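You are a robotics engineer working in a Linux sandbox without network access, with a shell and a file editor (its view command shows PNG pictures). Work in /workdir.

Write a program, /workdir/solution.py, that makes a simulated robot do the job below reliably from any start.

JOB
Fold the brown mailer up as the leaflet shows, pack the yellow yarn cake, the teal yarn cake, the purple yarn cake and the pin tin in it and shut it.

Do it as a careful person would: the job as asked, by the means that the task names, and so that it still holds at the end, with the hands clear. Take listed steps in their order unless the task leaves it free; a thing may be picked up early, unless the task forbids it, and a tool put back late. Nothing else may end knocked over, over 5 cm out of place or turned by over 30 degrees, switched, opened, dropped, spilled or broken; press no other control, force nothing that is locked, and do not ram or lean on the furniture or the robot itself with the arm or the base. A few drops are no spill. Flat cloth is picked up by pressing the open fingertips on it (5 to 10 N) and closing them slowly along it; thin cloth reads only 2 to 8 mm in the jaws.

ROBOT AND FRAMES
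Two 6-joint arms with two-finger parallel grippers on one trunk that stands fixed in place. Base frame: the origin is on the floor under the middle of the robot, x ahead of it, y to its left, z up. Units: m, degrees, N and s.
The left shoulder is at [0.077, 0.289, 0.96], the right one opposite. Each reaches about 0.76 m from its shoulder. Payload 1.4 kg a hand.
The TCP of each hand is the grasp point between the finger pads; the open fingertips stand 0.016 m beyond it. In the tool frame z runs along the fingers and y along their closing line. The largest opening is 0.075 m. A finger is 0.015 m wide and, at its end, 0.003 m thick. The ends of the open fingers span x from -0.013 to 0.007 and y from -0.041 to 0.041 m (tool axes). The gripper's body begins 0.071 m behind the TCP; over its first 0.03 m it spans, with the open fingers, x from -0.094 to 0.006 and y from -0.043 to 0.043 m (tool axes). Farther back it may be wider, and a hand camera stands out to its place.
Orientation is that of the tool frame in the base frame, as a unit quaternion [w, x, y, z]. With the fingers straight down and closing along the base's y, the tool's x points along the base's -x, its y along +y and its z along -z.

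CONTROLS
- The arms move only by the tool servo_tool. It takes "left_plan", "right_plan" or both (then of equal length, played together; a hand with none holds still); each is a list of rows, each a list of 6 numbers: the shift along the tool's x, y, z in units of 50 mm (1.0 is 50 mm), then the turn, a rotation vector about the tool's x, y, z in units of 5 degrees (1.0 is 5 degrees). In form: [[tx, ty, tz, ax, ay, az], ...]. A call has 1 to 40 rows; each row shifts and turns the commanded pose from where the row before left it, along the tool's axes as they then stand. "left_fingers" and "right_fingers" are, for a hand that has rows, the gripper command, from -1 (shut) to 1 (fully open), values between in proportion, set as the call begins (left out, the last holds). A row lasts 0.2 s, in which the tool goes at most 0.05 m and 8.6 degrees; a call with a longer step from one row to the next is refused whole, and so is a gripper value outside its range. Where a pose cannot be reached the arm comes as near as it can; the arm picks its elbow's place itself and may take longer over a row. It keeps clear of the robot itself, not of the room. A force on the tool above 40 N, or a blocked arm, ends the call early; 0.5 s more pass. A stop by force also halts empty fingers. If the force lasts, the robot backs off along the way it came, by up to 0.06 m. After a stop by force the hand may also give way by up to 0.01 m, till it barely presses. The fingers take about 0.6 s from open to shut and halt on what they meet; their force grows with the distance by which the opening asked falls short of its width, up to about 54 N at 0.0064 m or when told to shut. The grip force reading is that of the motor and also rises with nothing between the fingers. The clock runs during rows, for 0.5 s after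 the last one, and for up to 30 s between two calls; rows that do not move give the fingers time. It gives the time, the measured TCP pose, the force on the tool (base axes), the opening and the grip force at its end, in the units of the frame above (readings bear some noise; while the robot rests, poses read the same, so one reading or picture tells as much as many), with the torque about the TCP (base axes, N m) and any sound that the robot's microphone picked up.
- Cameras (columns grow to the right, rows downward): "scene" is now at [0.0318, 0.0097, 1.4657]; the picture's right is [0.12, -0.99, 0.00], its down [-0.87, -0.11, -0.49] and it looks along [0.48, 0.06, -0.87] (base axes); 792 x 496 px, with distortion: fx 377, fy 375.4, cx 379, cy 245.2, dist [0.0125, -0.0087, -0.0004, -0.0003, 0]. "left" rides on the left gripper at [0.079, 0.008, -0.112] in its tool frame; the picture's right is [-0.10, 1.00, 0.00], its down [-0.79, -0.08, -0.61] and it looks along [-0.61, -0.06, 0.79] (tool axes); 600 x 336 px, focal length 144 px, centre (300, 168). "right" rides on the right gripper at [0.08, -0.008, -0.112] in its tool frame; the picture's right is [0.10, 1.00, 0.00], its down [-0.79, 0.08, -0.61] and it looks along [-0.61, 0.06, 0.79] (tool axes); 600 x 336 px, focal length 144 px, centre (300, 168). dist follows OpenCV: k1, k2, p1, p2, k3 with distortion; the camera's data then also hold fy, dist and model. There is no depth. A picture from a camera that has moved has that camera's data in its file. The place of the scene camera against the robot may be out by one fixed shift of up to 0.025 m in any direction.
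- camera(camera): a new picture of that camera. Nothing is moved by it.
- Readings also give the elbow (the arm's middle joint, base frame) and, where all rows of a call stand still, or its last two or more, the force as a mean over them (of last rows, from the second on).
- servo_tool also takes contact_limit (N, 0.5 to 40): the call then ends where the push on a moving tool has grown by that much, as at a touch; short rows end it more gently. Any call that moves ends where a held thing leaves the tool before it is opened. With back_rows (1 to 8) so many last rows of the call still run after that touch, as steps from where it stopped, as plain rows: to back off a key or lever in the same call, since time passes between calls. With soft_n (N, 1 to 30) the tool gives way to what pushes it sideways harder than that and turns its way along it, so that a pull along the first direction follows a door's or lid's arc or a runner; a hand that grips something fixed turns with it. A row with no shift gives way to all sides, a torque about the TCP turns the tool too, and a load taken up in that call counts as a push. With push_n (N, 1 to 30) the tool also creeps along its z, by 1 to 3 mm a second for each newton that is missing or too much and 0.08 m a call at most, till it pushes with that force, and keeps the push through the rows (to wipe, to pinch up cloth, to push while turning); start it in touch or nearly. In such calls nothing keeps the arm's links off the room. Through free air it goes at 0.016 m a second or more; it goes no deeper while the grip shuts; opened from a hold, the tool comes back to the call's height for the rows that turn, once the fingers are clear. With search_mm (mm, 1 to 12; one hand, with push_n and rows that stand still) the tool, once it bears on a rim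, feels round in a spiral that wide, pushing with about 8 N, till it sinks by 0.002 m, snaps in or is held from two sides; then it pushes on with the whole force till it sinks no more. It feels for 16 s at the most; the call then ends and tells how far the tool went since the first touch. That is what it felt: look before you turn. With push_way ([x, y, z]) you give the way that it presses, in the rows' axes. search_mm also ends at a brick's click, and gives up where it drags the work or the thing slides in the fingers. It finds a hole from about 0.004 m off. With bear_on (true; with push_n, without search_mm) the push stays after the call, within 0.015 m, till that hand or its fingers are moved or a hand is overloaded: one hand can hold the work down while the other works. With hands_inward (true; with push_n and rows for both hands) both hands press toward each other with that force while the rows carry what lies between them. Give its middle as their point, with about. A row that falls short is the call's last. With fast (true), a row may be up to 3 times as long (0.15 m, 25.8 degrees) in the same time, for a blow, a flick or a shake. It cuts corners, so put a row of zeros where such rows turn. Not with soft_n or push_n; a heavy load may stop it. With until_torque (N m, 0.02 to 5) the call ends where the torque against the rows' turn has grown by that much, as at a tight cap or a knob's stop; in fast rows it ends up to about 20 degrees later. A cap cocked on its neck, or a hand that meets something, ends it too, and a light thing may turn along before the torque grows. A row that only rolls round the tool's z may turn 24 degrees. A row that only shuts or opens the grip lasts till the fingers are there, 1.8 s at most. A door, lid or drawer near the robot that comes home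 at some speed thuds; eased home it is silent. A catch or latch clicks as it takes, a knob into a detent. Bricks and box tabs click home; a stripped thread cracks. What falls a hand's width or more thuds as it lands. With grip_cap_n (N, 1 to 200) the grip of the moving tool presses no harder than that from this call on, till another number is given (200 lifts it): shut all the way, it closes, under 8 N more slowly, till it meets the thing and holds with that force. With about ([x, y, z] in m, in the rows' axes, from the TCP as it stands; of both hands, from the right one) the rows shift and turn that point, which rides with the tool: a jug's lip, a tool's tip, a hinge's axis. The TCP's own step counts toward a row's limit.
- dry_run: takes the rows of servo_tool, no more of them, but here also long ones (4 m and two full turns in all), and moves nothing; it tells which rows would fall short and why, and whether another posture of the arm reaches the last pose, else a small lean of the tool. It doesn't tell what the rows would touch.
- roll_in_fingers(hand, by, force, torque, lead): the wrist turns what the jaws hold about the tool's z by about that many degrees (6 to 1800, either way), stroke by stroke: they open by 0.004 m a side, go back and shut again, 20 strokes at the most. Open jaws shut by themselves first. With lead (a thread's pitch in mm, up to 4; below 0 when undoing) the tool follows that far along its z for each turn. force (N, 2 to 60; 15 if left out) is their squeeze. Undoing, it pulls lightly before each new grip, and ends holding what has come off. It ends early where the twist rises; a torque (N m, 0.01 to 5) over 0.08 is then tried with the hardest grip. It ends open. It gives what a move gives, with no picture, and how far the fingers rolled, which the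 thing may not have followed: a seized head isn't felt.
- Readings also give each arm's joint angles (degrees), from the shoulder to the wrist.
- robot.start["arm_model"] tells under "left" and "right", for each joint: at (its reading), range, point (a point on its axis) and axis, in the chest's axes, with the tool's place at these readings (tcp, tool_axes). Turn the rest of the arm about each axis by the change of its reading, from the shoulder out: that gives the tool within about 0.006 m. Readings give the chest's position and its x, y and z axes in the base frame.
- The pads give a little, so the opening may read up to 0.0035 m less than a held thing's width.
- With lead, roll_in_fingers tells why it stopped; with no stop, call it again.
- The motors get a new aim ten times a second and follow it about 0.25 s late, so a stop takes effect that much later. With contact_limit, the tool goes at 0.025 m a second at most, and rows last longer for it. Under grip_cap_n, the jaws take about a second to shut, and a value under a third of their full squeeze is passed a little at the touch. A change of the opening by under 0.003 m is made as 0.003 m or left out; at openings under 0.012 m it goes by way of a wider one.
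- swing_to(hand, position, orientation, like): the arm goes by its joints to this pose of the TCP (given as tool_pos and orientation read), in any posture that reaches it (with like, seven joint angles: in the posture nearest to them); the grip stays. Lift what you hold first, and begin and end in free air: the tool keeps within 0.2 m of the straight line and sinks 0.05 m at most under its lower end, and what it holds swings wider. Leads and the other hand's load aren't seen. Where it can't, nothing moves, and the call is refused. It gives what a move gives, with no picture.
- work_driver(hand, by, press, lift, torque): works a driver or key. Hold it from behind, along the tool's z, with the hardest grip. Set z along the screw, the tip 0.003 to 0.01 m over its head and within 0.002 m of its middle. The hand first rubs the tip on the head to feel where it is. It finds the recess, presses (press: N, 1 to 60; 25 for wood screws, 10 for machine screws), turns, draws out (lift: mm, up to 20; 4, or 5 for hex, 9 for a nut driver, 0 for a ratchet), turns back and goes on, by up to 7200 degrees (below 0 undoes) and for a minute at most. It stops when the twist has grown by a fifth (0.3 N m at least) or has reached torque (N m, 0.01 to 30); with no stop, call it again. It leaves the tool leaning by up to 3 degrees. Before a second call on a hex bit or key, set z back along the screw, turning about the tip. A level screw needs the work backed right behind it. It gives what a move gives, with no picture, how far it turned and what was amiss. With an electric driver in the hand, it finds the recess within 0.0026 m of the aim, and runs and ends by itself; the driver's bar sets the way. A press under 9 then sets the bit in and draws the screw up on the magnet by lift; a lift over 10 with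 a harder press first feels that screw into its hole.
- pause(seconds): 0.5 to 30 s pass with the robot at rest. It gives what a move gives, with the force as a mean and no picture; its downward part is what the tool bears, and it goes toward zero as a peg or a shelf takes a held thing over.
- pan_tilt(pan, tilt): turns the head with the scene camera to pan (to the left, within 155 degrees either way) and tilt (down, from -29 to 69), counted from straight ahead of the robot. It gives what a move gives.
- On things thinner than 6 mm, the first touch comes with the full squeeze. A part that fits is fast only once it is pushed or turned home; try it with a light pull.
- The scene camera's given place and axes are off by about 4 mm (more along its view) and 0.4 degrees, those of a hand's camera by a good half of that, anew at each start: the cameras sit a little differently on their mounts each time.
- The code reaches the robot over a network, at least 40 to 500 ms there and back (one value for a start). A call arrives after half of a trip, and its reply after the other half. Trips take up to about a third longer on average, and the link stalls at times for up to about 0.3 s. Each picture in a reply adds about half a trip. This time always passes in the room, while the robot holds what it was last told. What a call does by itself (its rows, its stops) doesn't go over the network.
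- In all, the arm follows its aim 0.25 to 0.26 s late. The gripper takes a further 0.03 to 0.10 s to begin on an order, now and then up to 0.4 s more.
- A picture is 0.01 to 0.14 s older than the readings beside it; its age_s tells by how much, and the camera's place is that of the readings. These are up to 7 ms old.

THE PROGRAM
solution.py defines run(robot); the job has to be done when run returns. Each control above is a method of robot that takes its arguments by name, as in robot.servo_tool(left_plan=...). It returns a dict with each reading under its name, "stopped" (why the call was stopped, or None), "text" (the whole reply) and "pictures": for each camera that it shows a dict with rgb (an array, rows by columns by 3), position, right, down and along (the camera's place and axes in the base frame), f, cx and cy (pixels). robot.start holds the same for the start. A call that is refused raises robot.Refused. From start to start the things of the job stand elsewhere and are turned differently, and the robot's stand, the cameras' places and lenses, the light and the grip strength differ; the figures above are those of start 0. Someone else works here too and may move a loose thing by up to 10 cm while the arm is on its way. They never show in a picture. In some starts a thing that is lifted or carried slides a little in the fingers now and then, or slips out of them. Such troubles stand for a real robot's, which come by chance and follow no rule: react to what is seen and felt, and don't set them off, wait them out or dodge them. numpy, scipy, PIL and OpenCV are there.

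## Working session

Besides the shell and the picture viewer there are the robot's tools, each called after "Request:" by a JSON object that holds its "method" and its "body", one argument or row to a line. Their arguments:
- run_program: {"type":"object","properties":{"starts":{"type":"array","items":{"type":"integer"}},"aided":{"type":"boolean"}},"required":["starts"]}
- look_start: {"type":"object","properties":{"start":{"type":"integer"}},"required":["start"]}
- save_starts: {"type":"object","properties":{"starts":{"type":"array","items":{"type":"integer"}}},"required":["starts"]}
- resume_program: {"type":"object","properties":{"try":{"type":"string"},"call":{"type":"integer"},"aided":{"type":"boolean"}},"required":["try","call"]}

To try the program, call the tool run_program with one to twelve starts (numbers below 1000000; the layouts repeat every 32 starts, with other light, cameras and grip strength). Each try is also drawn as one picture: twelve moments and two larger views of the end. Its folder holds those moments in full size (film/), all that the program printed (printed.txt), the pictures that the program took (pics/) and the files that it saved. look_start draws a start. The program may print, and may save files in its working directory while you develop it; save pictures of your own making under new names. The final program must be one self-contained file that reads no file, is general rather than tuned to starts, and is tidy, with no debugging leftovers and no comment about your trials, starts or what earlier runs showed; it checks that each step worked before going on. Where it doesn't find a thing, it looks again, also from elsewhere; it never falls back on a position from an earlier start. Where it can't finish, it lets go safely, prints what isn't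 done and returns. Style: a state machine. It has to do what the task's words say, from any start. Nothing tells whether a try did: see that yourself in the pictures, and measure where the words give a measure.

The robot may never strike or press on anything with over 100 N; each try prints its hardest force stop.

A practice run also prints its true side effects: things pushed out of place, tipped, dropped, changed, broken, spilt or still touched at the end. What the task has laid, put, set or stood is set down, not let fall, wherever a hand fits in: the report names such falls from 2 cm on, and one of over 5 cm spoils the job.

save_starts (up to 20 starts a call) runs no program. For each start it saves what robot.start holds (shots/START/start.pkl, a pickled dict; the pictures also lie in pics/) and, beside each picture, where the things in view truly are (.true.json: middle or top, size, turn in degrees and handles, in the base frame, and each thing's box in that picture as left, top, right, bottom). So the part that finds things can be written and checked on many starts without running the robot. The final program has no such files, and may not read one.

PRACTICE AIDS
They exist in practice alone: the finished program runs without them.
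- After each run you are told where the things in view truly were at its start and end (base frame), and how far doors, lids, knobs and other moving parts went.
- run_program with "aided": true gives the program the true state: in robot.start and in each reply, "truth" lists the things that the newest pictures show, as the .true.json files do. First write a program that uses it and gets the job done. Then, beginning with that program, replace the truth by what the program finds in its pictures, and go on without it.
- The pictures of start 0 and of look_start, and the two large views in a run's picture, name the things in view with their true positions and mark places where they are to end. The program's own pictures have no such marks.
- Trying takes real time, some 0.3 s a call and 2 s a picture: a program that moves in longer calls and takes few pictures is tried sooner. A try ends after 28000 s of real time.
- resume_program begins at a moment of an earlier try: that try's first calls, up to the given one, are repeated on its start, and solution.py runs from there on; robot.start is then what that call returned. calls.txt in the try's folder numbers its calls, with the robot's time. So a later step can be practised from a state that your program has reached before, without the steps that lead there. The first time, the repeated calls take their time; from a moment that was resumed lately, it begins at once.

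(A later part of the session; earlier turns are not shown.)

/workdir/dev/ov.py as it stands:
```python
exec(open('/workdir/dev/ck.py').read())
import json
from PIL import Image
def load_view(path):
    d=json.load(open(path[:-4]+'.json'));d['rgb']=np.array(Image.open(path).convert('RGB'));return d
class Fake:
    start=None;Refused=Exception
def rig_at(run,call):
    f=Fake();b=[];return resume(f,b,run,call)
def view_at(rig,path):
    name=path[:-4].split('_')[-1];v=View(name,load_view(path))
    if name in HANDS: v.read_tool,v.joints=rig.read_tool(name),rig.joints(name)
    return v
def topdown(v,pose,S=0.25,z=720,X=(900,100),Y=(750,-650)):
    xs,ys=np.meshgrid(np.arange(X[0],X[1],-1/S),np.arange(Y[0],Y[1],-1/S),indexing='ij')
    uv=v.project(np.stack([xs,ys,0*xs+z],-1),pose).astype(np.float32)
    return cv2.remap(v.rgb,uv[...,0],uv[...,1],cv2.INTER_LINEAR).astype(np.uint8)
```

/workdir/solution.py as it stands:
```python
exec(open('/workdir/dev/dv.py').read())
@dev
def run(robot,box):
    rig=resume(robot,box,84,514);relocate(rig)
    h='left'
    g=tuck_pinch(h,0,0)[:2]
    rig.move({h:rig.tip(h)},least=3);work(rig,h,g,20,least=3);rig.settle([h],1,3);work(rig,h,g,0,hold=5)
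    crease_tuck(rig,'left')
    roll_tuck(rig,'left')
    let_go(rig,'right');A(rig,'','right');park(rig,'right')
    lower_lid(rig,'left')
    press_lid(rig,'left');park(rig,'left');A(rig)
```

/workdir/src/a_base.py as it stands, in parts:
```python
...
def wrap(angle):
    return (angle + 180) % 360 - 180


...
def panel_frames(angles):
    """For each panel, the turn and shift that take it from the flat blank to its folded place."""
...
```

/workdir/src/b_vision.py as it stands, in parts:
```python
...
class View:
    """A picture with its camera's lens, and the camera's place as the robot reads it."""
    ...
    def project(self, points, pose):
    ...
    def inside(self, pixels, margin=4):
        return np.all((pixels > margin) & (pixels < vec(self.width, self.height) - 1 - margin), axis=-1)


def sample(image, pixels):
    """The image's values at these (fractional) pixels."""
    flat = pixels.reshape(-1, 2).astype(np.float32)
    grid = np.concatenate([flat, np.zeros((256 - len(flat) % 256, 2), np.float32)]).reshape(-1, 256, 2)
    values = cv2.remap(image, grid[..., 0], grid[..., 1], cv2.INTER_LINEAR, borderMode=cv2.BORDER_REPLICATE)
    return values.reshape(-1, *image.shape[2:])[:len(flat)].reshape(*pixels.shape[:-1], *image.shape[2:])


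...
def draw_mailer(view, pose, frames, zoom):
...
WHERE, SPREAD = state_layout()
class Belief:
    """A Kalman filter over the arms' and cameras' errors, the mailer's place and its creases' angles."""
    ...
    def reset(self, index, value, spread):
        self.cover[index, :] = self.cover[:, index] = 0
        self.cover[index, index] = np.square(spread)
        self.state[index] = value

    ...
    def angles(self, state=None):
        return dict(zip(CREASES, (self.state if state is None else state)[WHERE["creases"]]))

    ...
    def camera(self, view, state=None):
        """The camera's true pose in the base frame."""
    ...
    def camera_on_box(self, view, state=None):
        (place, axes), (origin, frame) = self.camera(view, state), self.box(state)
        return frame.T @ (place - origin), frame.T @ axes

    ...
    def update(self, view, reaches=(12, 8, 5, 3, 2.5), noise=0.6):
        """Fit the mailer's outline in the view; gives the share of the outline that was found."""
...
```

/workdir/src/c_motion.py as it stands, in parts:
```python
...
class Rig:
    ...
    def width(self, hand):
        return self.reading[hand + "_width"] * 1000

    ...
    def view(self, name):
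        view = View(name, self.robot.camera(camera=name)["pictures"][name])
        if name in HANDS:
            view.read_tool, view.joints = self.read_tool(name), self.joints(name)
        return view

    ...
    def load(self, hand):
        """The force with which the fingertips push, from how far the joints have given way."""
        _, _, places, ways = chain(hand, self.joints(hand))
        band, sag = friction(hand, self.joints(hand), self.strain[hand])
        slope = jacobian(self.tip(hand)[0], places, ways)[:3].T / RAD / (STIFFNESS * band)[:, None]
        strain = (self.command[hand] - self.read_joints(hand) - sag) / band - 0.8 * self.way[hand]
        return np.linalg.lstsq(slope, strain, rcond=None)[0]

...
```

```bash
cd /workdir; grep -rl "def hold_back_ear\|def raise_side\b\|def ear_grip\|def raise_side(" . 2>/dev/null | head; grep -rl "def hold_back_ear" /tmp/bash_jobs* 2>/dev/null | head; echo; cat runs/065_start12/printed.txt | cut -c1-400; cat runs/067_start12/printed.txt | cut -c1-400; for r in 063 064 066; do cat runs/${r}_start12/solution.py; done
```

```text
pinch l[-55.4  35.9  32.2] d[ 1. -2.  1.] L[-0.3  1.   1.4] w2.8 | [266]  box[397. -15.   4.] z2 t0 front:86 back:74 Li:24 Lfe:-11 Lbe:-1 Rfe:-11
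down l[-57.8  37.3  30.3] d[-2. -1. -1.] L[-0.4  1.4 -6.1] w2.8 | [268]  box[397. -15.   4.] z2 t0 front:86 back:74 Li:24 Lfe:-11 Lbe:-1 Rfe:-11
[271] ear box[397. -15.   4.] z1 t0 front:86 back:69 Lfe:-11 Ri:19 Rfe:-11 Rbe:140 Rw:14
  lag -0.8 [ 0.9  1.1 -0.4]
[275] back box[397. -15.   4.] z2 t0 front:87 back:69 Lfe:-11 Ri:19 Rfe:-11 Rbe:81 Rw:14
[278] ear box[397. -14.   4.] z2 t0 front:87 back:69 Lfe:-11 Ri:19 Rfe:162 Rbe:81
  lag -14.8 [-0.5  0.   0.1]
[282] front box[397. -14.   4.] z2 t0 front:87 back:69 Lfe:-11 Ri:19 Rfe:94 Rbe:81 Rw:14
[287] right box[397. -14.   4.] z1 t0 Li:24 Lfe:-11 Ri:19 Rfe:94 Rw:14
[288]  box[397. -14.   4.] z1 t0 Li:24 Lfe:-11 Ri:19 Rfe:94 Rw:14
pinch r[-56.5 -39.   30.5] d[-1. -1. -1.] L[-0.1 -0.   0.6] w2.8 | [293]  box[397. -14.   4.] z2 t0 front:86 back:69 Lfe:-11 Ri:19 Rfe:94 Rbe:81 Rw:14
down r[-57.9 -41.7  28.2] d[-2. -4. -3.] L[-0.5 -0.2 -7. ] w2.8 | [295]  box[397. -15.   4.] z1 t0 front:86 back:69 Lfe:-11 Ri:19 Rfe:94 Rbe:81 Rw:14
[298] ear box[397. -15.   4.] z1 t0 front:86 back:69 Lfe:-11 Lbe:147 Rfe:94 Rbe:81
  lag -1.8 [-0.9  1.9  2. ]
[302] back box[397. -15.   4.] z1 t0 front:87 Li:24 Lfe:-11 Lbe:82 Rfe:94 Rbe:81
[305] ear box[397. -15.   4.] z1 t0 front:87 Li:24 Lfe:163 Lbe:82 Rfe:94 Rbe:81
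  lag -11.9 [-0.5 -0.9 -0.2]
[309] front box[397. -15.   4.] z1 t0 front:87 Li:24 Lfe:91 Lbe:82 Rfe:94 Rbe:81
raised l[ -2.1  76.8 110.4] d[-2. -1. -3.] L[-0.3  0.7  0.1] w60.2 | [315]  box[397. -15.   4.] z1 t0 front:87 Lo:83 Lr:7 Li:38 Lfe:91 Lbe:86 Rfe:94 Rbe:81
[316]  box[397. -15.   4.] z1 t0 front:87 Lo:83 Lr:7 Li:38 Lfe:91 Lbe:86 Rfe:94 Rbe:81
[323] left box[397. -15.   4.] z1 t0 Lo:46 Lr:1 Li:25 Lfe:91 Ri:19 Rfe:94 Rw:14
[324]  box[397. -15.   4.] z1 t0 Lo:46 Lr:1 Li:25 Lfe:91 Ri:19 Rfe:94 Rw:14
pinch l[-54.   35.9  32.3] d[ 2. -2.  1.] L[-0.2  0.3 -0. ] w2.8 | [331]  box[399. -15.   4.] z2 t0 front:86 back:69 Lo:45 Lr:1 Li:25 Lfe:91 Lbe:82 Rfe:94
down l[-56.3  36.7  30.2] d[-1. -1. -1.] L[-0.5  1.4 -6.3] w2.8 | [333]  box[399. -15.   4.] z2 t0 front:86 back:69 Lo:45 Lr:1 Li:25 Lfe:91 Lbe:82 Rfe:94
raised r[ -2.3 -62.1 107.4] d[-2. -1. -3.] L[ 1.4  2.  -0.2] w59.8 | [339]  box[399. -15.   4.] z1 t0 front:86 Lo:45 Lr:1 Lfe:91 Ro:91 Rr:12 Ri:39 Rfe:94 Rbe:92 Rw:14
[340]  box[399. -15.   4.] z1 t0 front:86 Lo:45 Lr:1 Lfe:91 Ro:91 Rr:12 Ri:39 Rfe:94 Rbe:92 Rw:14
[346]  box[402. -16.   4.] z1 t0 front:85 Lo:45 Lr:1 Li:25 Lfe:91 Lbe:82 Ro:50 Rr:1 Ri:21 Rw:14
[348]  box[402. -16.   4.] z1 t0 Lo:45 Lr:1 Li:25 Lfe:91 Ro:50 Rr:1 Ri:21 Rfe:94 Rw:14
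END call 348
pinch l[40.2 97.6 40. ] d[ 1. -1.  1.] L[-0.4  0.2  0.5] w2.4 | [354]  box[402. -17.   4.] z2 t0 front:85 back:69 Lo:45 Lr:1 Li:25 Lfe:91 Lbe:82
down l[31.  92.2 35.4] d[-2. -3. -1.] L[ 0.3  0.3 -7.5] w2.4 | [356]  box[402. -18.   5.] z2 t0 front:85 back:78 Lo:45 Lr:1 Li:25 Lfe:91 Lbe:89
(38, 34) r[  -1.7 -172.    56.3] d[-2.  5.  2.] L[ 0.9  0.5 -0.1] w47.9 | [359]  box[402. -18.   5.] z2 t0 Lo:45 Lr:1 Li:25 Lfe:91 Lbe:89 Ro:50 Rr:1 Ri:21 Rfe:94
(55, 44) r[  -0.7 -144.5   71.4] d[-1.  3.  1.] L[ 0.3  0.6 -0.1] w47.9 | [361]  box[402. -18.   5.] z2 t0 Lo:45 Lr:1 Li:25 Lfe:91 Lbe:89 Ro:67 Rr:1 Ri:21 Rfe:94
(75, 56) r[  -4.4 -107.7   73. ] d[-4.  2. -1.] L[ 1.6  1.7 -2.4] w47.9 | [363]  box[401. -18.   4.] z2 t0 Lo:45 Lr:1 Li:25 Lfe:91 Lbe:90 Ro:90 Rr:3 Ri:24 Rfe:94 Rbe:90
(88, 70) r[ -1.3 -88.6  65.7] d[-1. -3. -1.] L[ 2.5  2.7 -4.5] w47.9 | [365]  box[401. -18.   4.] z1 t0 Lo:45 Lr:1 Li:25 Lfe:91 Lbe:90 Ro:91 Rr:19 Ri:45 Rfe:102 Rbe:94
(88, 92) r[  1.5 -82.7  58.5] d[ 2. -1.  2.] L[ 2.4  1.6 -4.7] w47.9 | [367]  box[401. -18.   4.] z1 t0 Lo:45 Lr:1 Li:25 Lfe:91 Lbe:90 Ro:91 Rr:33 Ri:50 Rfe:102 Rbe:94
(88, 112) r[  6.  -79.2  50.9] d[6. 2. 6.] L[ 1.4  0.2 -3.9] w44.8 | [369]  box[402. -18.   4.] z1 t0 Lo:45 Lr:1 Li:25 Lfe:91 Lbe:90 Ro:91 Rr:37 Ri:63 Rfe:97 Rbe:92
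upright l[24.5 94.1 29.9] d[-2. -1. -2.] L[ 1.   0.1 -8. ] w2.4 | [371]  box[401. -18.   5.] z1 t0 Lo:45 Lr:1 Li:25 Lfe:91 Lbe:91 Ro:90 Rr:37 Ri:64 Rfe:94 Rbe:90
(88, 130) r[  6.8 -81.   42.4] d[7. 2. 6.] L[-0.  -0.6 -2.3] w39.9 | [373]  box[401. -18.   5.] z1 t0 Lo:45 Lr:1 Li:25 Lfe:91 Lbe:91 Ro:90 Rr:38 Ri:80 Rfe:94 Rbe:90
(89, 148) r[  7.1 -85.1  33. ] d[7. 0. 6.] L[-0.2 -0.6 -1.8] w31.8 | [375]  box[401. -18.   5.] z1 t0 Lo:45 Lr:1 Li:25 Lfe:91 Lbe:91 Ro:90 Rr:39 Ri:102 Rfe:94 Rbe:90
(90, 163) r[  6.2 -91.3  25.9] d[ 6. -2.  4.] L[-0.  -0.4 -1.9] w22.4 | [377]  box[401. -17.   4.] z1 t0 Lo:45 Lr:1 Li:25 Lfe:91 Lbe:91 Ro:90 Rr:37 Ri:125 Rfe:90 Rbe:90
crimp r[  6.1 -93.   23.9] d[6. 2. 4.] L[-0.   0.1 -1.4] w11.2 | [381]  box[401. -17.   4.] z1 t0 Lo:45 Lr:1 Li:25 Lfe:91 Lbe:91 Ro:91 Rr:49 Ri:125 Rfe:90
[384] open box[401. -17.   4.] z1 t0 Lo:45 Lr:1 Li:25 Lfe:91 Lbe:91 Ro:89 Rr:40 Ri:112 Rfe:90
[386] end box[400. -17.   4.] z1 t0 Lo:45 Lr:1 Li:25 Lfe:91 Lbe:92 Rr:25 Ri:77 Rfe:88 Rw:10
[387] end box[400. -17.   4.] z1 t0 Lo:45 Lr:1 Li:25 Lfe:91 Lbe:92 Rr:25 Ri:77 Rfe:88 Rw:10
END call 387
exec(open('/workdir/dev/dv.py').read())
@dev
def run(robot,box):
    rig=resume(robot,box,61,270);relocate(rig)
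    for h in ('right','left'):
        o=OTHER[h]
        if h=='left':hold_down(rig,o,5,45,stance(o,35,90,90))
        for wall in ('back','front')[h=='right':]:
            walls={k:rig.robot.ang[k] for k in ('front','back')}
            fold_ear(rig,h,wall,walls);A(rig,wall,h)
        lift_off(rig,o);park(rig,*HANDS);A(rig,h);relocate(rig)
exec(open('/workdir/dev/dv.py').read())
@dev
def run(robot,box):
    rig=resume(robot,box,63,300);relocate(rig)
    h='right';o=OTHER[h]
    u,r,l=raise_side_path(h)
    work(rig,h,u[0],60,step=30)
    hold_back_ear(rig,o,rig.robot.ang);relocate(rig)
    work(rig,h,u[1],step=10);work(rig,h,u[2],step=6);A(rig,'under',h)
    for p in r: work(rig,h,p,step=8,hold=1)
    work(rig,h,r[-1],hold=20);br(rig,h,'raised');A(rig,'',o)
    work(rig,h,l,step=10);lift_off(rig,h);A(rig,'left',h)
    P=roll_side_path(h)
    work(rig,h,(P[0][0][0]-P[0][0][1][:,2]*20,P[0][0][1]),48,step=15)
    for st,ps in zip(ROLL,P):
        for s,p in zip(st,ps): work(rig,h,p,s[3],step=8,hold=1);br(rig,h,s[:2]);A(rig,'',h)
    rig.view('scene');rig.view(o)
    p=(sided(h,-8,94.8,20),stance(h,30))
    work(rig,h,p,0,grip_cap_n=15,hold=8);br(rig,h,'crimp');A(rig,'',h);rig.view('scene')
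    work(rig,h,p,40,grip_cap_n=200,hold=4);A(rig,'open',h)
    lift_off(rig,h);A(rig,'end',h);A(rig,'end',o)
exec(open('/workdir/dev/dv.py').read())
@dev
def run(robot,box):
    rig=resume(robot,box,65,348);relocate(rig)
    h='right';o=OTHER[h]
    hold_back_ear(rig,o,rig.robot.ang);relocate(rig)
    P=roll_side_path(h)
    work(rig,h,(P[0][0][0]-P[0][0][1][:,2]*40,P[0][0][1]),48,step=30)
    for st,ps in zip(ROLL,P):
        for s,p in zip(st,ps): work(rig,h,p,s[3],step=8,hold=1);br(rig,h,s[:2]);A(rig,'',h)
    rig.view('scene');rig.view(o)
    p=(sided(h,0,94.8,20),stance(h,42))
    work(rig,h,p,0,grip_cap_n=15,hold=8);br(rig,h,'crimp');A(rig,'',h);rig.view('scene')
    work(rig,h,p,40,grip_cap_n=200,hold=4);A(rig,'open',h)
    lift_off(rig,h);A(rig,'end',h);A(rig,'end',o)
```

```bash
cd /workdir; cat > /tmp/a.py <<'E'
exec(open('/workdir/dev/ov.py').read())
for run,calls in ((67,range(348,372)),(65,range(309,324))):
    S=pickle.load(open(glob.glob(f'runs/{run:03d}_*/states.pkl')[0],'rb'))
    for c in calls:
        if c not in S: continue
        rig=rig_at(run,c);o,F=rig.belief.box()
        g=rig.goal['left'];R=F.T@g[1]
        print(run,c,F.T@(g[0]-o),np.round(R[:,2],2).tolist(),np.round(R[:,1],2).tolist(),np.round(R[:,0],2).tolist(),'w',round(rig.width('left')),rig.push['left'][:3])
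E
python3 /tmp/a.py; sed -n 349,358p runs/067_start12/calls.txt | cut -c1-250; sed -n 310,320p runs/065_start12/calls.txt | cut -c1-250
```

```text
67 348 [-97.6 353.7 220. ] [-0.0, 0.0, -1.0] [0.07, 1.0, -0.0] [-1.0, 0.07, 0.0] w 30 [0. 0. 0.]
67 349 [38.9 98.8 99.5] [0.45, -0.1, -0.89] [0.13, 0.99, -0.05] [-0.89, 0.09, -0.45] w 30 [0. 0. 0.]
67 350 [38.9 98.8 39.5] [0.45, -0.1, -0.89] [0.13, 0.99, -0.05] [-0.89, 0.09, -0.45] w 30 [0. 0. 0.]
67 352 [38.9 98.8 39.5] [0.45, -0.1, -0.89] [0.13, 0.99, -0.05] [-0.89, 0.09, -0.45] w 30 [0. 0. 0.]
67 353 [38.9 98.8 39.5] [0.45, -0.1, -0.89] [0.13, 0.99, -0.05] [-0.89, 0.09, -0.45] w 2 [0. 0. 0.]
67 354 [38.9 98.8 39.5] [0.45, -0.1, -0.89] [0.13, 0.99, -0.05] [-0.89, 0.09, -0.45] w 2 [0. 0. 0.]
67 355 [32.8 95.  36.7] [0.59, 0.0, -0.81] [0.0, 1.0, 0.0] [-0.81, -0.0, -0.59] w 2 [ 0.  0. -7.]
67 356 [34.7 96.4 36.7] [0.59, -0.01, -0.81] [0.02, 1.0, 0.0] [-0.81, 0.01, -0.59] w 2 [ 0.  0. -7.]
67 357 [34.7 96.4 36.7] [0.59, -0.01, -0.81] [0.02, 1.0, 0.0] [-0.81, 0.01, -0.59] w 2 [ 0.  0. -7.]
67 358 [34.7 96.4 36.7] [0.59, -0.01, -0.81] [0.02, 1.0, 0.0] [-0.81, 0.01, -0.59] w 2 [ 0.  0. -7.]
67 359 [34.7 96.4 36.7] [0.59, -0.01, -0.81] [0.02, 1.0, 0.0] [-0.81, 0.01, -0.59] w 2 [ 0.  0. -7.]
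67 360 [34.7 96.4 36.7] [0.59, -0.01, -0.81] [0.02, 1.0, 0.0] [-0.81, 0.01, -0.59] w 2 [ 0.  0. -7.]
67 361 [34.7 96.4 36.7] [0.59, -0.01, -0.81] [0.02, 1.0, 0.0] [-0.81, 0.01, -0.59] w 2 [ 0.  0. -7.]
67 362 [34.7 96.4 36.7] [0.59, -0.01, -0.81] [0.02, 1.0, 0.0] [-0.81, 0.01, -0.59] w 2 [ 0.  0. -7.]
67 363 [34.7 96.4 36.7] [0.59, -0.01, -0.81] [0.02, 1.0, 0.0] [-0.81, 0.01, -0.59] w 2 [ 0.  0. -7.]
67 364 [34.7 96.4 36.7] [0.59, -0.01, -0.81] [0.02, 1.0, 0.0] [-0.81, 0.01, -0.59] w 2 [ 0.  0. -7.]
67 365 [34.7 96.4 36.7] [0.59, -0.01, -0.81] [0.02, 1.0, 0.0] [-0.81, 0.01, -0.59] w 2 [ 0.  0. -7.]
67 366 [34.7 96.4 36.7] [0.59, -0.01, -0.81] [0.02, 1.0, 0.0] [-0.81, 0.01, -0.59] w 2 [ 0.  0. -7.]
67 367 [34.7 96.4 36.7] [0.59, -0.01, -0.81] [0.02, 1.0, 0.0] [-0.81, 0.01, -0.59] w 2 [ 0.  0. -7.]
67 368 [34.7 96.4 36.7] [0.59, -0.01, -0.81] [0.02, 1.0, 0.0] [-0.81, 0.01, -0.59] w 2 [ 0.  0. -7.]
67 369 [34.7 96.4 36.7] [0.59, -0.01, -0.81] [0.02, 1.0, 0.0] [-0.81, 0.01, -0.59] w 2 [ 0.  0. -7.]
67 370 [26.5 95.  32. ] [0.73, 0.0, -0.68] [0.0, 1.0, -0.0] [-0.68, -0.0, -0.73] w 2 [ 0.  0. -7.]
67 371 [26.5 95.  32. ] [0.73, 0.0, -0.68] [0.0, 1.0, -0.0] [-0.68, -0.0, -0.73] w 2 [ 0.  0. -7.]
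65 309 [-26.5 145.7  83.8] [0.05, -0.7, -0.71] [1.0, 0.02, 0.05] [0.02, 0.71, -0.7] w 0 [0. 0. 0.]
65 310 [ -0.  213.2  70.1] [0.31, -0.84, -0.45] [-0.0, 0.47, -0.88] [-0.95, -0.27, -0.15] w 60 [0. 0. 0.]
65 311 [  0.  207.2  31.6] [0.31, -0.84, -0.45] [-0.0, 0.47, -0.88] [-0.95, -0.27, -0.15] w 60 [0. 0. 0.]
65 312 [ -0.  175.2  31.6] [0.31, -0.84, -0.45] [-0.0, 0.47, -0.88] [-0.95, -0.27, -0.15] w 60 [0. 0. 0.]
65 314 [ -0.   78.1 113. ] [0.47, -0.78, -0.41] [0.0, 0.47, -0.88] [-0.88, -0.41, -0.22] w 60 [ 0.  -0.6 -0.5]
65 315 [ -0.   78.1 113. ] [0.47, -0.78, -0.41] [0.0, 0.47, -0.88] [-0.88, -0.41, -0.22] w 60 [ 0.  -0.6 -0.5]
65 316 [ -0.   78.1 113. ] [0.47, -0.78, -0.41] [0.0, 0.47, -0.88] [-0.88, -0.41, -0.22] w 60 [ 0.  -0.6 -0.5]
65 317 [ -0.  153.   84.5] [0.47, -0.78, -0.41] [0.0, 0.47, -0.88] [-0.88, -0.41, -0.22] w 60 [0. 0. 0.]
65 318 [-19.5 185.5 143.3] [0.47, -0.78, -0.41] [0.0, 0.47, -0.88] [-0.88, -0.41, -0.22] w 60 [0. 0. 0.]
65 319 [-19.5 185.5 143.3] [0.47, -0.78, -0.41] [0.0, 0.47, -0.88] [-0.88, -0.41, -0.22] w 60 [0. 0. 0.]
65 320 [-19.5 185.5 143.3] [0.47, -0.78, -0.41] [0.0, 0.47, -0.88] [-0.88, -0.41, -0.22] w 60 [0. 0. 0.]
65 321 [-19.5 185.5 143.3] [0.47, -0.78, -0.41] [0.0, 0.47, -0.88] [-0.88, -0.41, -0.22] w 60 [0. 0. 0.]
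65 322 [-92.6 352.3 220. ] [0.0, -0.0, -1.0] [0.07, 1.0, 0.0] [-1.0, 0.07, -0.0] w 60 [0. 0. 0.]
65 323 [-92.6 352.3 220. ] [0.0, -0.0, -1.0] [0.07, 1.0, 0.0] [-1.0, 0.07, -0.0] w 60 [0. 0. 0.]
349 785.7 s servo_tool
350 788.2 s servo_tool
351 789.5 s servo_tool
352 790.7 s servo_tool
353 793.6 s servo_tool
354 794.0 s camera
355 796.7 s servo_tool
356 797.0 s camera
357 800.4 s servo_tool
358 802.6 s servo_tool
310 697.6 s servo_tool
311 699.6 s servo_tool
312 702.0 s servo_tool
313 710.9 s servo_tool
314 711.9 s servo_tool
315 712.2 s camera
316 712.6 s camera
317 716.0 s servo_tool
318 718.6 s servo_tool
319 720.4 s servo_tool
320 722.0 s servo_tool
```

```bash
cd /workdir; ls shots/5 shots/5/pics; cat > /tmp/a.py <<'E'
import json,glob
for s in range(32):
    T={}
    for f in glob.glob(f'shots/{s}/pics/*.true.json'):
        d=json.load(open(f))
        for t in (d['things'] if isinstance(d,dict) else d): T[t['name']]=t
    b=T['brown mailer']
    print(s,[round(v*1000) for v in b['centre'][:2]],round((b['yaw']+90+180)%360-180),{n[:3]:[round(v*1000) for v in t['centre'][:2]] for n,t in T.items() if 'mailer' not in n})
E
python3 /tmp/a.py | tr -d "' "; python3 -c "
import pickle;exec(open('/workdir/dev/ov.py').read())
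r=rig_at(87,514);print({k:v for k,v in r.robot.T.items() if 'leaf' in k or 'table' in k}); print(list(r.robot.T))"
```

```text
shots/5:
pics
start.pkl

shots/5/pics:
000_left.json
000_left.png
000_left.true.json
000_right.json
000_right.png
000_right.true.json
000_scene.json
000_scene.png
000_scene.true.json
0[440,-56]-3{yel:[592,-327],tea:[400,-329],pur:[432,370],pin:[512,217]}
1[445,-104]-3{yel:[574,-278],tea:[453,-391],pur:[545,325],pin:[321,168]}
2[289,-13]-10{yel:[304,-301],tea:[386,-252],pur:[269,266],pin:[348,351]}
3[320,105]4{yel:[391,-165],tea:[517,-174],pur:[461,314],pin:[359,484]}
4[390,-33]-18{yel:[432,-349],tea:[359,-402],pur:[341,209],pin:[526,126]}
5[305,3]7{yel:[519,-190],tea:[401,-260],pur:[265,350],pin:[317,266]}
6[436,-224]95{yel:[339,-413],tea:[552,-436],pur:[324,180],pin:[458,139]}
7[476,-74]0{yel:[349,-329],tea:[609,-269],pur:[399,268],pin:[329,351]}
8[488,-113]116{yel:[644,-238],tea:[496,-331],pur:[487,233],pin:[333,200]}
9[499,0]104{yel:[557,-168],tea:[421,-301],pur:[379,399],pin:[532,352]}
10[461,-19]-16{yel:[307,-309],tea:[485,-289],pur:[386,265],pin:[476,401]}
11[385,-40]-49{yel:[396,-382],tea:[467,-294],pur:[355,219],pin:[259,143]}
12[384,-15]12{yel:[503,-303],tea:[309,-266],pur:[410,251],pin:[492,182]}
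13[434,-90]-90{yel:[284,-463],tea:[247,-370],pur:[412,133],pin:[346,186]}
14[375,47]-16{yel:[240,-193],tea:[423,-187],pur:[283,320],pin:[353,299]}
15[414,-38]13{yel:[305,-268],tea:[646,-208],pur:[406,213],pin:[367,306]}
16[334,-5]3{yel:[262,-245],tea:[271,-344],pur:[434,190],pin:[357,263]}
17[338,-87]-15{yel:[297,-374],tea:[476,-395],pur:[487,200],pin:[321,263]}
18[301,-89]-10{yel:[253,-349],tea:[440,-342],pur:[259,227],pin:[362,226]}
19[516,-100]-115{yel:[570,-366],tea:[385,-388],pur:[427,121],pin:[520,184]}
20[325,73]-1{yel:[495,-130],tea:[397,-205],pur:[315,454],pin:[234,271]}
21[438,-264]75{yel:[370,-434],tea:[577,-458],pur:[356,23],pin:[330,92]}
22[409,-106]19{yel:[573,-306],tea:[331,-372],pur:[468,158],pin:[413,346]}
23[349,-102]-6{yel:[294,-390],tea:[543,-334],pur:[408,158],pin:[305,233]}
24[396,-44]25{yel:[659,-209],tea:[431,-323],pur:[487,314],pin:[442,184]}
25[364,-82]135{yel:[229,-279],tea:[301,-307],pur:[380,212],pin:[254,207]}
26[439,-34]-5{yel:[329,-340],tea:[489,-335],pur:[468,294],pin:[337,188]}
27[338,-255]86{yel:[248,-403],tea:[417,-399],pur:[364,316],pin:[351,64]}
28[336,4]10{yel:[567,-225],tea:[337,-273],pur:[429,291],pin:[530,256]}
29[406,-74]8{yel:[314,-342],tea:[434,-341],pur:[368,289],pin:[495,182]}
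30[464,81]-65{yel:[362,-243],tea:[362,-164],pur:[381,408],pin:[460,396]}
31[481,110]-37{yel:[507,-214],tea:[425,-159],pur:[418,381],pin:[488,392],doo:[189,772]}
{'leaflet': {'name': 'leaflet', 'centre': [0.704, 0.352, 0.853], 'size': [0.42, 0.193, 0.265], 'yaw': -81.0, 'tilt': 0, 'foot_top_z': [0.72, 0.985]}}
['brown mailer', 'yellow yarn cake', 'inside', 'teal yarn cake', 'purple yarn cake', 'pin tin', 'right front ear', 'right wall top', 'right inner wall', 'right outer wall', 'right back ear', 'front wall', 'back wall', 'right lid wing', 'lid', 'left front ear', 'left inner wall', 'left wall top', 'left outer wall', 'left back ear', 'left lid wing', 'tuck flap', 'leaflet']
```

```bash
cd /workdir; python3 -c "
from PIL import Image
import glob
ims=[Image.open(glob.glob(f'shots/{s}/pics/*scene.png')[0]).convert('RGB') for s in (5,20,25,11)]
M=Image.new('RGB',(792*2,496*2))
for i,im in enumerate(ims): M.paste(im,(i%2*792,i//2*496))
M.save('dev/m.png')"
```

```text
(no output)
```

View /workdir/dev/m.png

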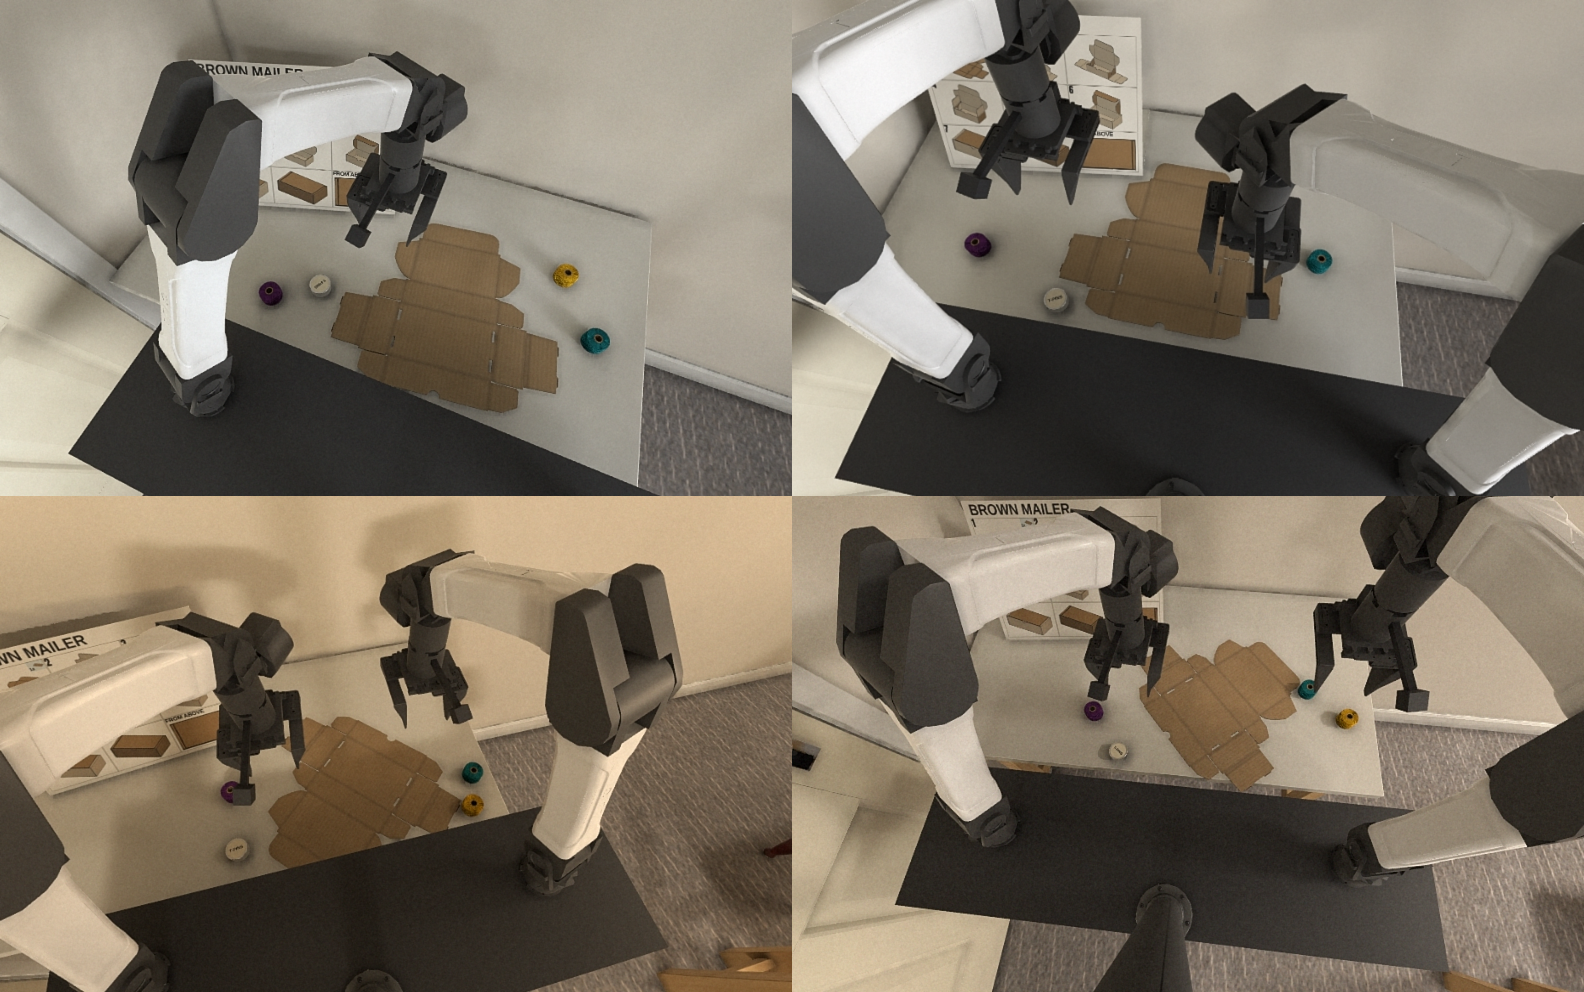

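```bash
cd /workdir; cat > /tmp/a.py <<'E'
exec(open('/workdir/dev/ov.py').read())
out={}
for s in range(32):
    f=f'shots/{s}/pics/000_scene.png';v=View('scene',load_view(f));d=json.load(open(f[:-4]+'.true.json'));T={t['name']:t for t in (d['things'] if isinstance(d,dict) else d)}
    td=topdown(v,v.read_pose,.25,720,(650,300),(450,-300)).reshape(-1,3).astype(float)
    br_=td.sum(1);tab=np.median(td[br_>np.percentile(br_,60)],0)
    def ch(c):
        n=np.log((c+4)/(tab+4));return np.array([n[0]-n[1],n[1]-n[2],n[1]])
    for n,t in T.items():
        if 'box' not in t or not('yarn' in n or 'tin' in n or n.endswith('mailer') or 'back wall' in n): continue
        l,tp,r,b=map(int,t['box']);w=(r-l)//4;h=(b-tp)//4
        c=np.median(v.rgb[tp+h:b-h,l+w:r-w].reshape(-1,3),0);out.setdefault(n,[]).append(ch(c))
    out.setdefault('tab',[]).append(tab)
np.set_printoptions(precision=2)
for n,a in out.items():
    a=np.array(a);print(n,len(a),*np.percentile(a,[0,10,50,90,100],axis=0))
E
python3 /tmp/a.py; cat shots/5/pics/000_scene.true.json | head -c 600
```

```text
brown mailer 32 [ 0.13  0.21 -0.79] [ 0.15  0.22 -0.64] [ 0.16  0.24 -0.41] [ 0.17  0.27 -0.29] [ 0.18  0.29 -0.19]
teal yarn cake 31 [-1.33 -0.13 -1.61] [-1.19 -0.08 -1.02] [-1.1  -0.07 -0.81] [-0.17 -0.04 -0.65] [ 0.01  0.01 -0.62]
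purple yarn cake 31 [ 0.04 -0.82 -2.11] [ 0.45 -0.8  -1.9 ] [ 0.66 -0.73 -1.58] [ 0.72 -0.52 -1.34] [ 0.75 -0.05 -1.  ]
tab 32 [113. 117. 101.] [143.  135.1 112.1] [158.5 147.  129. ] [188.6 173.9 155.8] [227. 209. 183.]
yellow yarn cake 27 [ 0.22  1.21 -0.76] [ 0.24  1.29 -0.65] [ 0.25  1.42 -0.45] [ 0.27  1.53 -0.34] [ 0.3   1.67 -0.29]
pin tin 28 [ 0.    0.04 -1.11] [ 0.02  0.06 -0.19] [ 0.03  0.08 -0.04] [0.05 0.11 0.1 ] [0.06 0.13 0.15]
brown mailer back wall 17 [ 0.    0.02 -1.51] [ 0.14  0.21 -0.61] [ 0.15  0.23 -0.37] [ 0.17  0.26 -0.26] [ 0.18  0.26 -0.18]
{"time_s": 0.0, "things": [{"name": "brown mailer", "centre": [0.305, 0.003, 0.721], "size": [0.196, 0.108, 0.003], "yaw": -83.0, "tilt": 0, "foot_top_z": [0.72, 0.723], "box": [386, 301, 499, 382]}, {"name": "yellow yarn cake", "centre": [0.519, -0.19, 0.734], "size": [0.042, 0.042, 0.028], "yaw": 77.0, "tilt": 0, "foot_top_z": [0.72, 0.748], "box": [552, 264, 579, 287]}, {"name": "brown mailer inside", "top": [0.309, 0.003, 0.723], "size": [0.152, 0.081], "yaw": -83.0}, {"name": "teal yarn cake", "centre": [0.401, -0.26, 0.734], "size": [0.042, 0.042, 0.028], "yaw": 45.0, "tilt": 0, "foot_to
```

```bash
cd /workdir; cat > /tmp/a.py <<'E'
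exec(open('/workdir/dev/ov.py').read())
tiles=[]
for cam in('scene','left'):
  for s in range(32):
    f=f'shots/{s}/pics/000_{cam}.png';v=View(cam,load_view(f));d=json.load(open(f[:-4]+'.true.json'));T={t['name']:t for t in d['things']}
    if 'pin tin' not in T: continue
    x,y,_=np.array(T['pin tin']['centre'])*1000
    tiles.append(topdown(v,v.read_pose,1.0,740,(x+60,x-60),(y+60,y-60))[:120,:120])
tiles+= [tiles[0]*0]*(-len(tiles)%12)
M=np.vstack([np.hstack(tiles[i:i+12]) for i in range(0,len(tiles),12)])
Image.fromarray(M).save('dev/m.png')
E
python3 /tmp/a.py
```

```text
(no output)
```

View /workdir/dev/m.png

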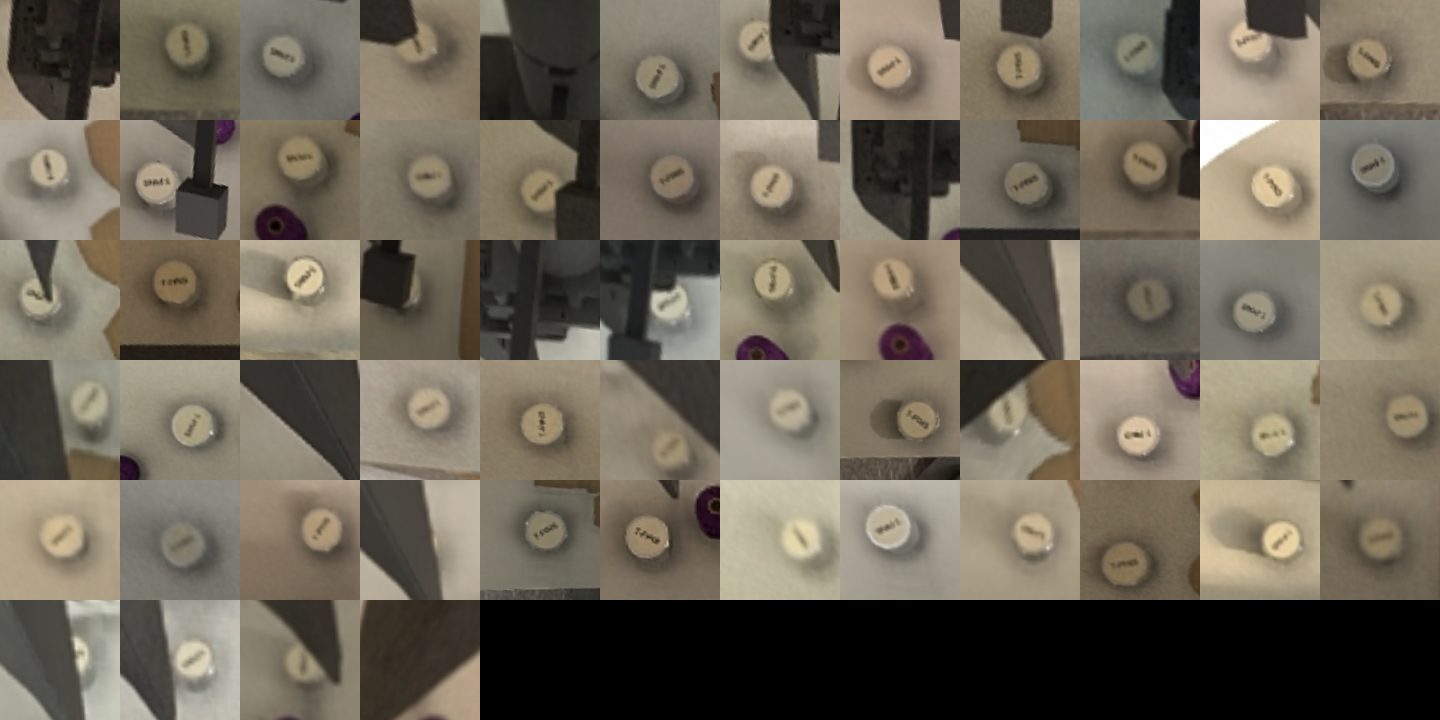

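```bash
cd /workdir; cat > src/b_worlds.py <<'E'


# ---------------------------------------------------------------- finding things

RADIUS = 21.0
THINGS = {  # height, and hue against the table's: log(red / green), log(green / blue)
    "pin tin": (20, (0.03, 0.08)),
    "purple yarn cake": (28, (0.66, -0.73)),
    "yellow yarn cake": (28, (0.25, 1.42)),
    "teal yarn cake": (28, (-1.1, -0.07)),
}
BROWN = (0.16, 0.24)


class Plan:
    """A view flattened onto a level plane (rows along x, columns along y), its colours set against the table's."""

    def __init__(self, view, pose, height, centre, half, cell):
        xs, ys = (middle + np.arange(-span, span + 0.1, cell) for middle, span in zip(centre, half))
        self.cell = cell
        self.points = np.stack(np.meshgrid(xs, ys, [height], indexing="ij"), -1)[:, :, 0]
        self.pixels = view.project(self.points, pose)
        self.seen = view.inside(self.pixels, 1) & ((self.points - pose[0]) @ pose[1][:, 2] > 20)
        shade = np.log((sample(view.rgb, self.pixels) + 4) / (table_colour(view, pose, height) + 4))
        self.hue, self.light = shade[..., :2] - shade[..., 1:], shade[..., 1]

    def like(self, hue, tolerance, darkest=-9):
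        return self.seen & (np.linalg.norm(self.hue - hue, axis=-1) < tolerance) & (self.light > darkest)

    def brown(self):
        return self.like(BROWN, 0.12, -1.3)

    def bare(self):
        return self.like((0, 0), 0.07, -0.8)

    def cells(self, places):
        """Column and row of these places."""
        return (np.asarray(places)[..., :2] - self.points[0, 0, :2])[..., ::-1] / self.cell


def table_colour(view, pose, height):
    """The table is the commonest pale thing within the arms' reach."""
    points = np.stack(np.meshgrid(np.arange(250, 650, 8), np.arange(-350, 450, 8), [height]), -1).reshape(-1, 3)
    pixels = view.project(points, pose)
    keep = view.inside(pixels) & ((points - pose[0]) @ pose[1][:, 2] > 20)
    colours = sample(view.rgb, pixels[keep]) if keep.sum() > 200 else view.rgb.reshape(-1, 3)
    low, high = np.percentile(colours[:, 2], (60, 85))
    return np.median(colours[(colours[:, 2] >= low) & (colours[:, 2] <= high)], axis=0)


def match_mailer(view, belief, centre, half, yaws):
    """The place and yaw at which the mailer, folded as it is believed to be, best covers what is brown."""
    pose, size = belief.camera(view), 380
    plan = Plan(view, pose, belief["table"][0], centre, np.add(half, size), 4)
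    evidence = plan.brown().astype(np.float32) - plan.bare()
    pose = belief.camera_on_box(view)
    model = Plan(view, pose, 0, (0, 0), (size, size), 4)
    outline = sample(draw_mailer(view, pose, panel_frames(belief.angles()), 1), model.pixels) * model.seen
    pattern = (2.0 * outline - cv2.dilate(outline, np.ones((11, 11)))).astype(np.float32)
    best = []
    for yaw in yaws:
        turned = cv2.warpAffine(pattern, cv2.getRotationMatrix2D((size / 4, size / 4), yaw, 1), pattern.shape)
        _, score, _, (column, row) = cv2.minMaxLoc(cv2.matchTemplate(evidence, turned, cv2.TM_CCORR))
        best.append((score / max(1, np.abs(pattern).sum()), *plan.points[row + size // 4, column + size // 4, :2], yaw))
    score, *place = max(best)
    return vec(*place), score


def centroid(points):
    """The middle and the area of the convex hull of these pixels."""
    moments = cv2.moments(cv2.convexHull(points.astype(np.float32)))
    area = max(moments["m00"], 1e-6)
    return vec(moments["m10"], moments["m01"]) / area, area


def find_yarn(view, pose, table, name, centre, half):
    """Where a yarn cake stands: its blob of colour is matched with the outline of a cylinder."""
    height, hue = THINGS[name]
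    plan = Plan(view, pose, table + height / 2, centre, half, 2)
    mask = cv2.morphologyEx(plan.like(hue, 0.5 * np.linalg.norm(hue)).astype(np.uint8), cv2.MORPH_OPEN, np.ones((2, 2)))
    count, labels, stats, _ = cv2.connectedComponentsWithStats(cv2.dilate(mask, np.ones((3, 3))))
    if count < 2:
        return None
    blob = (labels == 1 + stats[1:, cv2.CC_STAT_AREA].argmax()) & (mask > 0)
    middle, area = centroid(plan.points[blob][:, :2])
    around = np.array([(*rz(angle)[:2, 0] * (RADIUS - 1), z) for angle in range(0, 360, 15) for z in (2, height - 1)])
    foot = vec(*middle, table)
    for _ in range(3):
        rays = foot + around - pose[0]
        modelled, full = centroid((pose[0] + rays * (table + height / 2 - pose[0][2]) / rays[:, 2:])[:, :2])
        foot[:2] += middle - modelled
    return foot if 0.6 < area / full < 1.6 else None


def find_tin(view, pose, table, name, centre, half):
    """Where the tin stands: its lid is a pale disc with dark lettering and a darker ring all round it."""
    height, hue = THINGS[name]
    cell = 2 if half[0] > 150 else 1
    plan = Plan(view, pose, table + height, centre, half, cell)
    light = cv2.GaussianBlur(plan.light, (0, 0), 1.5 / cell)

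    def ring(image, radius):
        return np.array([np.roll(image, np.round(rz(angle)[:2, 0] * radius / cell).astype(int), (0, 1))
                         for angle in np.arange(0, 360, 22.5)])

    lid, steps = ring(light, 16), np.minimum(ring(light, 17) - ring(light, 24), 0.4)
    pale = ring(plan.like(hue, 0.1, -0.8), 16).mean(0) > 0.8
    lettered = np.median(lid, axis=0) - cv2.blur(light, (14 // cell + 1,) * 2) > 0.02
    clear = ring(plan.bare() | plan.brown(), 40).mean(0) > 0.4
    score = np.where(pale & lettered & clear, np.percentile(steps, 20, axis=0) + steps.mean(0), 0) / 2
    near = np.linalg.norm(plan.points - plan.points.reshape(-1, 3)[score.argmax()], axis=-1) < 6
    weight = np.maximum(score - 0.8 * score.max(), 0) * near
    if score.max() < 0.09:
        return None
    return vec(*np.average(plan.points[near][:, :2], axis=0, weights=weight[near]), table)


def find_thing(view, belief, name, centre=(450, 0), half=(300, 600)):
    finder = find_tin if name == "pin tin" else find_yarn
    return finder(view, belief.camera(view), belief["table"][0], name, centre[:2], half)
E
sed -i '/self.last = dict/d' src/b_vision.py
cat > /tmp/a.py <<'E'
exec(open('/workdir/dev/ov.py').read())
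for s in range(32):
    f=f'shots/{s}/pics/000_scene.png';v=View('scene',load_view(f));d=json.load(open(f[:-4]+'.true.json'));T={t['name']:t for t in d['things']}
    b=Belief();b.reset(WHERE['box'],(400,0,0),(100,100,30));t0=time.time()
    p,sc=match_mailer(v,b,(420,-50),(240,320),range(-180,180,4))
    t=T['brown mailer'];tb=vec(t['centre'][0]*1000,t['centre'][1]*1000,wrap(t['yaw']+90))
    b.reset(WHERE['box'],p,(10,10,4));q=b.update(v)
    e=b['box']-tb;o=''
    for n in THINGS:
        r=find_thing(v,b,n)
        o+=' '+n[:3]+(str(np.round(r[:2]-np.array(T[n]['centre'][:2])*1000-e[:2]).astype(int)) if r is not None and n in T else '-' if r is None else str(r))
    print(s,np.round(p-tb),round(sc,2),e,round(q,2),o,round(time.time()-t0,1))
E
python3 /tmp/a.py
```

```text
0 [-16.  -2.  -1.] 0.83 [-17.3  -2.1  -0.3] 0.79  pin- pur[1 0] yel- tea- 0.8
1 [19. -6. -1.] 0.92 [17.9 -6.4 -0.2] 0.98  pin[-2 -2] pur[2 3] yel[1 3] tea[2 3] 0.6
2 [ 7. 11.  2.] 0.86 [ 5.6 12.2 -0.1] 0.84  pin[-1 -1] pur[1 1] yel[2 3] tea[2 3] 0.6
3 [20.  5.  0.] 0.78 [16.9  4.2 -0.3] 0.74  pin[-2 -4] pur- yel[2 3] tea- 0.6
4 [14. 15. -2.] 0.68 [ 8.2 14.5 -0.3] 0.62  pin- pur[1 0] yel- tea[4 2] 0.6
5 [-13.  -1.   1.] 0.91 [-16.1  -0.1   0.5] 0.91  pin[-1  0] pur[0 1] yel[2 4] tea[3 4] 0.6
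6 [20. 14.  1.] 0.83 [15.7 14.6 -0.3] 0.81  pin[0 1] pur[4 2] yel[2 3] tea- 0.6
7 [-4.  8.  0.] 0.93 [-6.8  8.   0.3] 0.94  pin[-3 -2] pur- yel[2 3] tea- 0.6
8 [ 0. -9.  0.] 0.87 [-8.1 -6.2  0.2] 0.93  pin[-1 -1] pur- yel[3 3] tea[3 3] 0.7
9 [ 9. -2.  0.] 0.68 [ 5.6 -3.8  0.2] 0.6  pin[-3 -2] pur[0 1] yel- tea[4 2] 0.7
10 [19.  5.  0.] 0.93 [17.9  2.9  0.2] 0.96  pin[-3 -1] pur[1 1] yel[4 2] tea[4 2] 0.7
11 [3. 6. 1.] 0.88 [ 0.4  8.7 -0.2] 0.88  pin[0 1] pur[3 2] yel[0 3] tea[0 5] 0.7
12 [12.  9.  0.] 0.94 [ 9.9  9.1 -0.4] 0.97  pin[-2  0] pur[2 1] yel[2 7] tea[2 3] 0.7
13 [-2. 24.  2.] 0.85 [-4.7 21.   0.4] 0.82  pin[-2  0] pur- yel[5 3] tea[5 2] 0.7
14 [25. -5.  0.] 0.87 [20.7 -5.3 -0.3] 0.92  pin[-2 -1] pur[1 0] yel[3 2] tea- 0.7
15 [  6. -12.  -1.] 0.83 [  4.1 -11.6   0.4] 0.84  pin[-2 -2] pur- yel[2 2] tea- 0.6
16 [-10.  -5.   1.] 0.82 [-11.7  -6.2   0.6] 0.83  pin[-1  0] pur- yel[3 3] tea[3 3] 0.6
17 [  2. -15.  -1.] 0.81 [  2.1 -15.4  -0. ] 0.76  pin[-1 -1] pur- yel[3 2] tea- 0.6
18 [-5.  7.  2.] 0.87 [-6.8  7.6  0.4] 0.84  pin[-1 -1] pur[2 1] yel[4 2] tea- 0.6
19 [24. -2. -1.] 0.83 [20.2 -0.2 -0.2] 0.79  pin- pur[3 1] yel- tea[0 3] 0.6
20 [-1. -7.  1.] 0.78 [-3.7 -7.5 -0.8] 0.78  pin[1 0] pur[5 2] yel- tea[1 3] 0.6
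21 [22. -6.  1.] 0.79 [19.8 -4.1  0.3] 0.82  pin[-3 -2] pur- yel[2 3] tea[2 4] 0.7
22 [ -5. -20.   1.] 0.69 [ -6.1 -16.8  -0.1] 0.62  pin[-1 -2] pur- yel[-2  4] tea[1 3] 0.7
23 [11.  8. -2.] 0.82 [12.9  5.9 -0.1] 0.78  pin[ 2 -2] pur- yel[1 3] tea[-1  1] 0.6
24 [ 4. 18. -1.] 0.89 [ 1.2 17.4  0.3] 0.96  pin[-3 -1] pur- yel- tea- 0.7
25 [20.  4.  1.] 0.77 [17.5  3.5 -0.3] 0.7  pin[1 0] pur- yel[2 3] tea[2 3] 0.6
26 [25. -8.  1.] 0.89 [21.5 -8.3  0.3] 0.87  pin[-1  1] pur[2 4] yel[2 4] tea- 0.6
27 [22. 17.  2.] 0.8 [17.5 18.6 -0.1] 0.77  pin- pur[-1  3] yel[3 3] tea[2 3] 0.6
28 [ -8. -10.   2.] 0.88 [-10.6 -10.2   0.2] 0.89  pin[-327 -239] pur- yel- tea[1 3] 0.6
29 [  2. -16.   0.] 0.91 [ -1.9 -13.8   0.3] 0.93  pin[-3  1] pur[-2  0] yel[5 1] tea[5 3] 0.6
30 [20.  5.  1.] 0.61 [17.8  4.5 -0.3] 0.73  pin[-2 -2] pur[1 1] yel[3 1] tea[4 1] 0.6
31 [19.  4.  1.] 0.7 [16.9  1.6 -0. ] 0.71  pin[-2 -3] pur[2 0] yel[3 3] tea- 0.7
```

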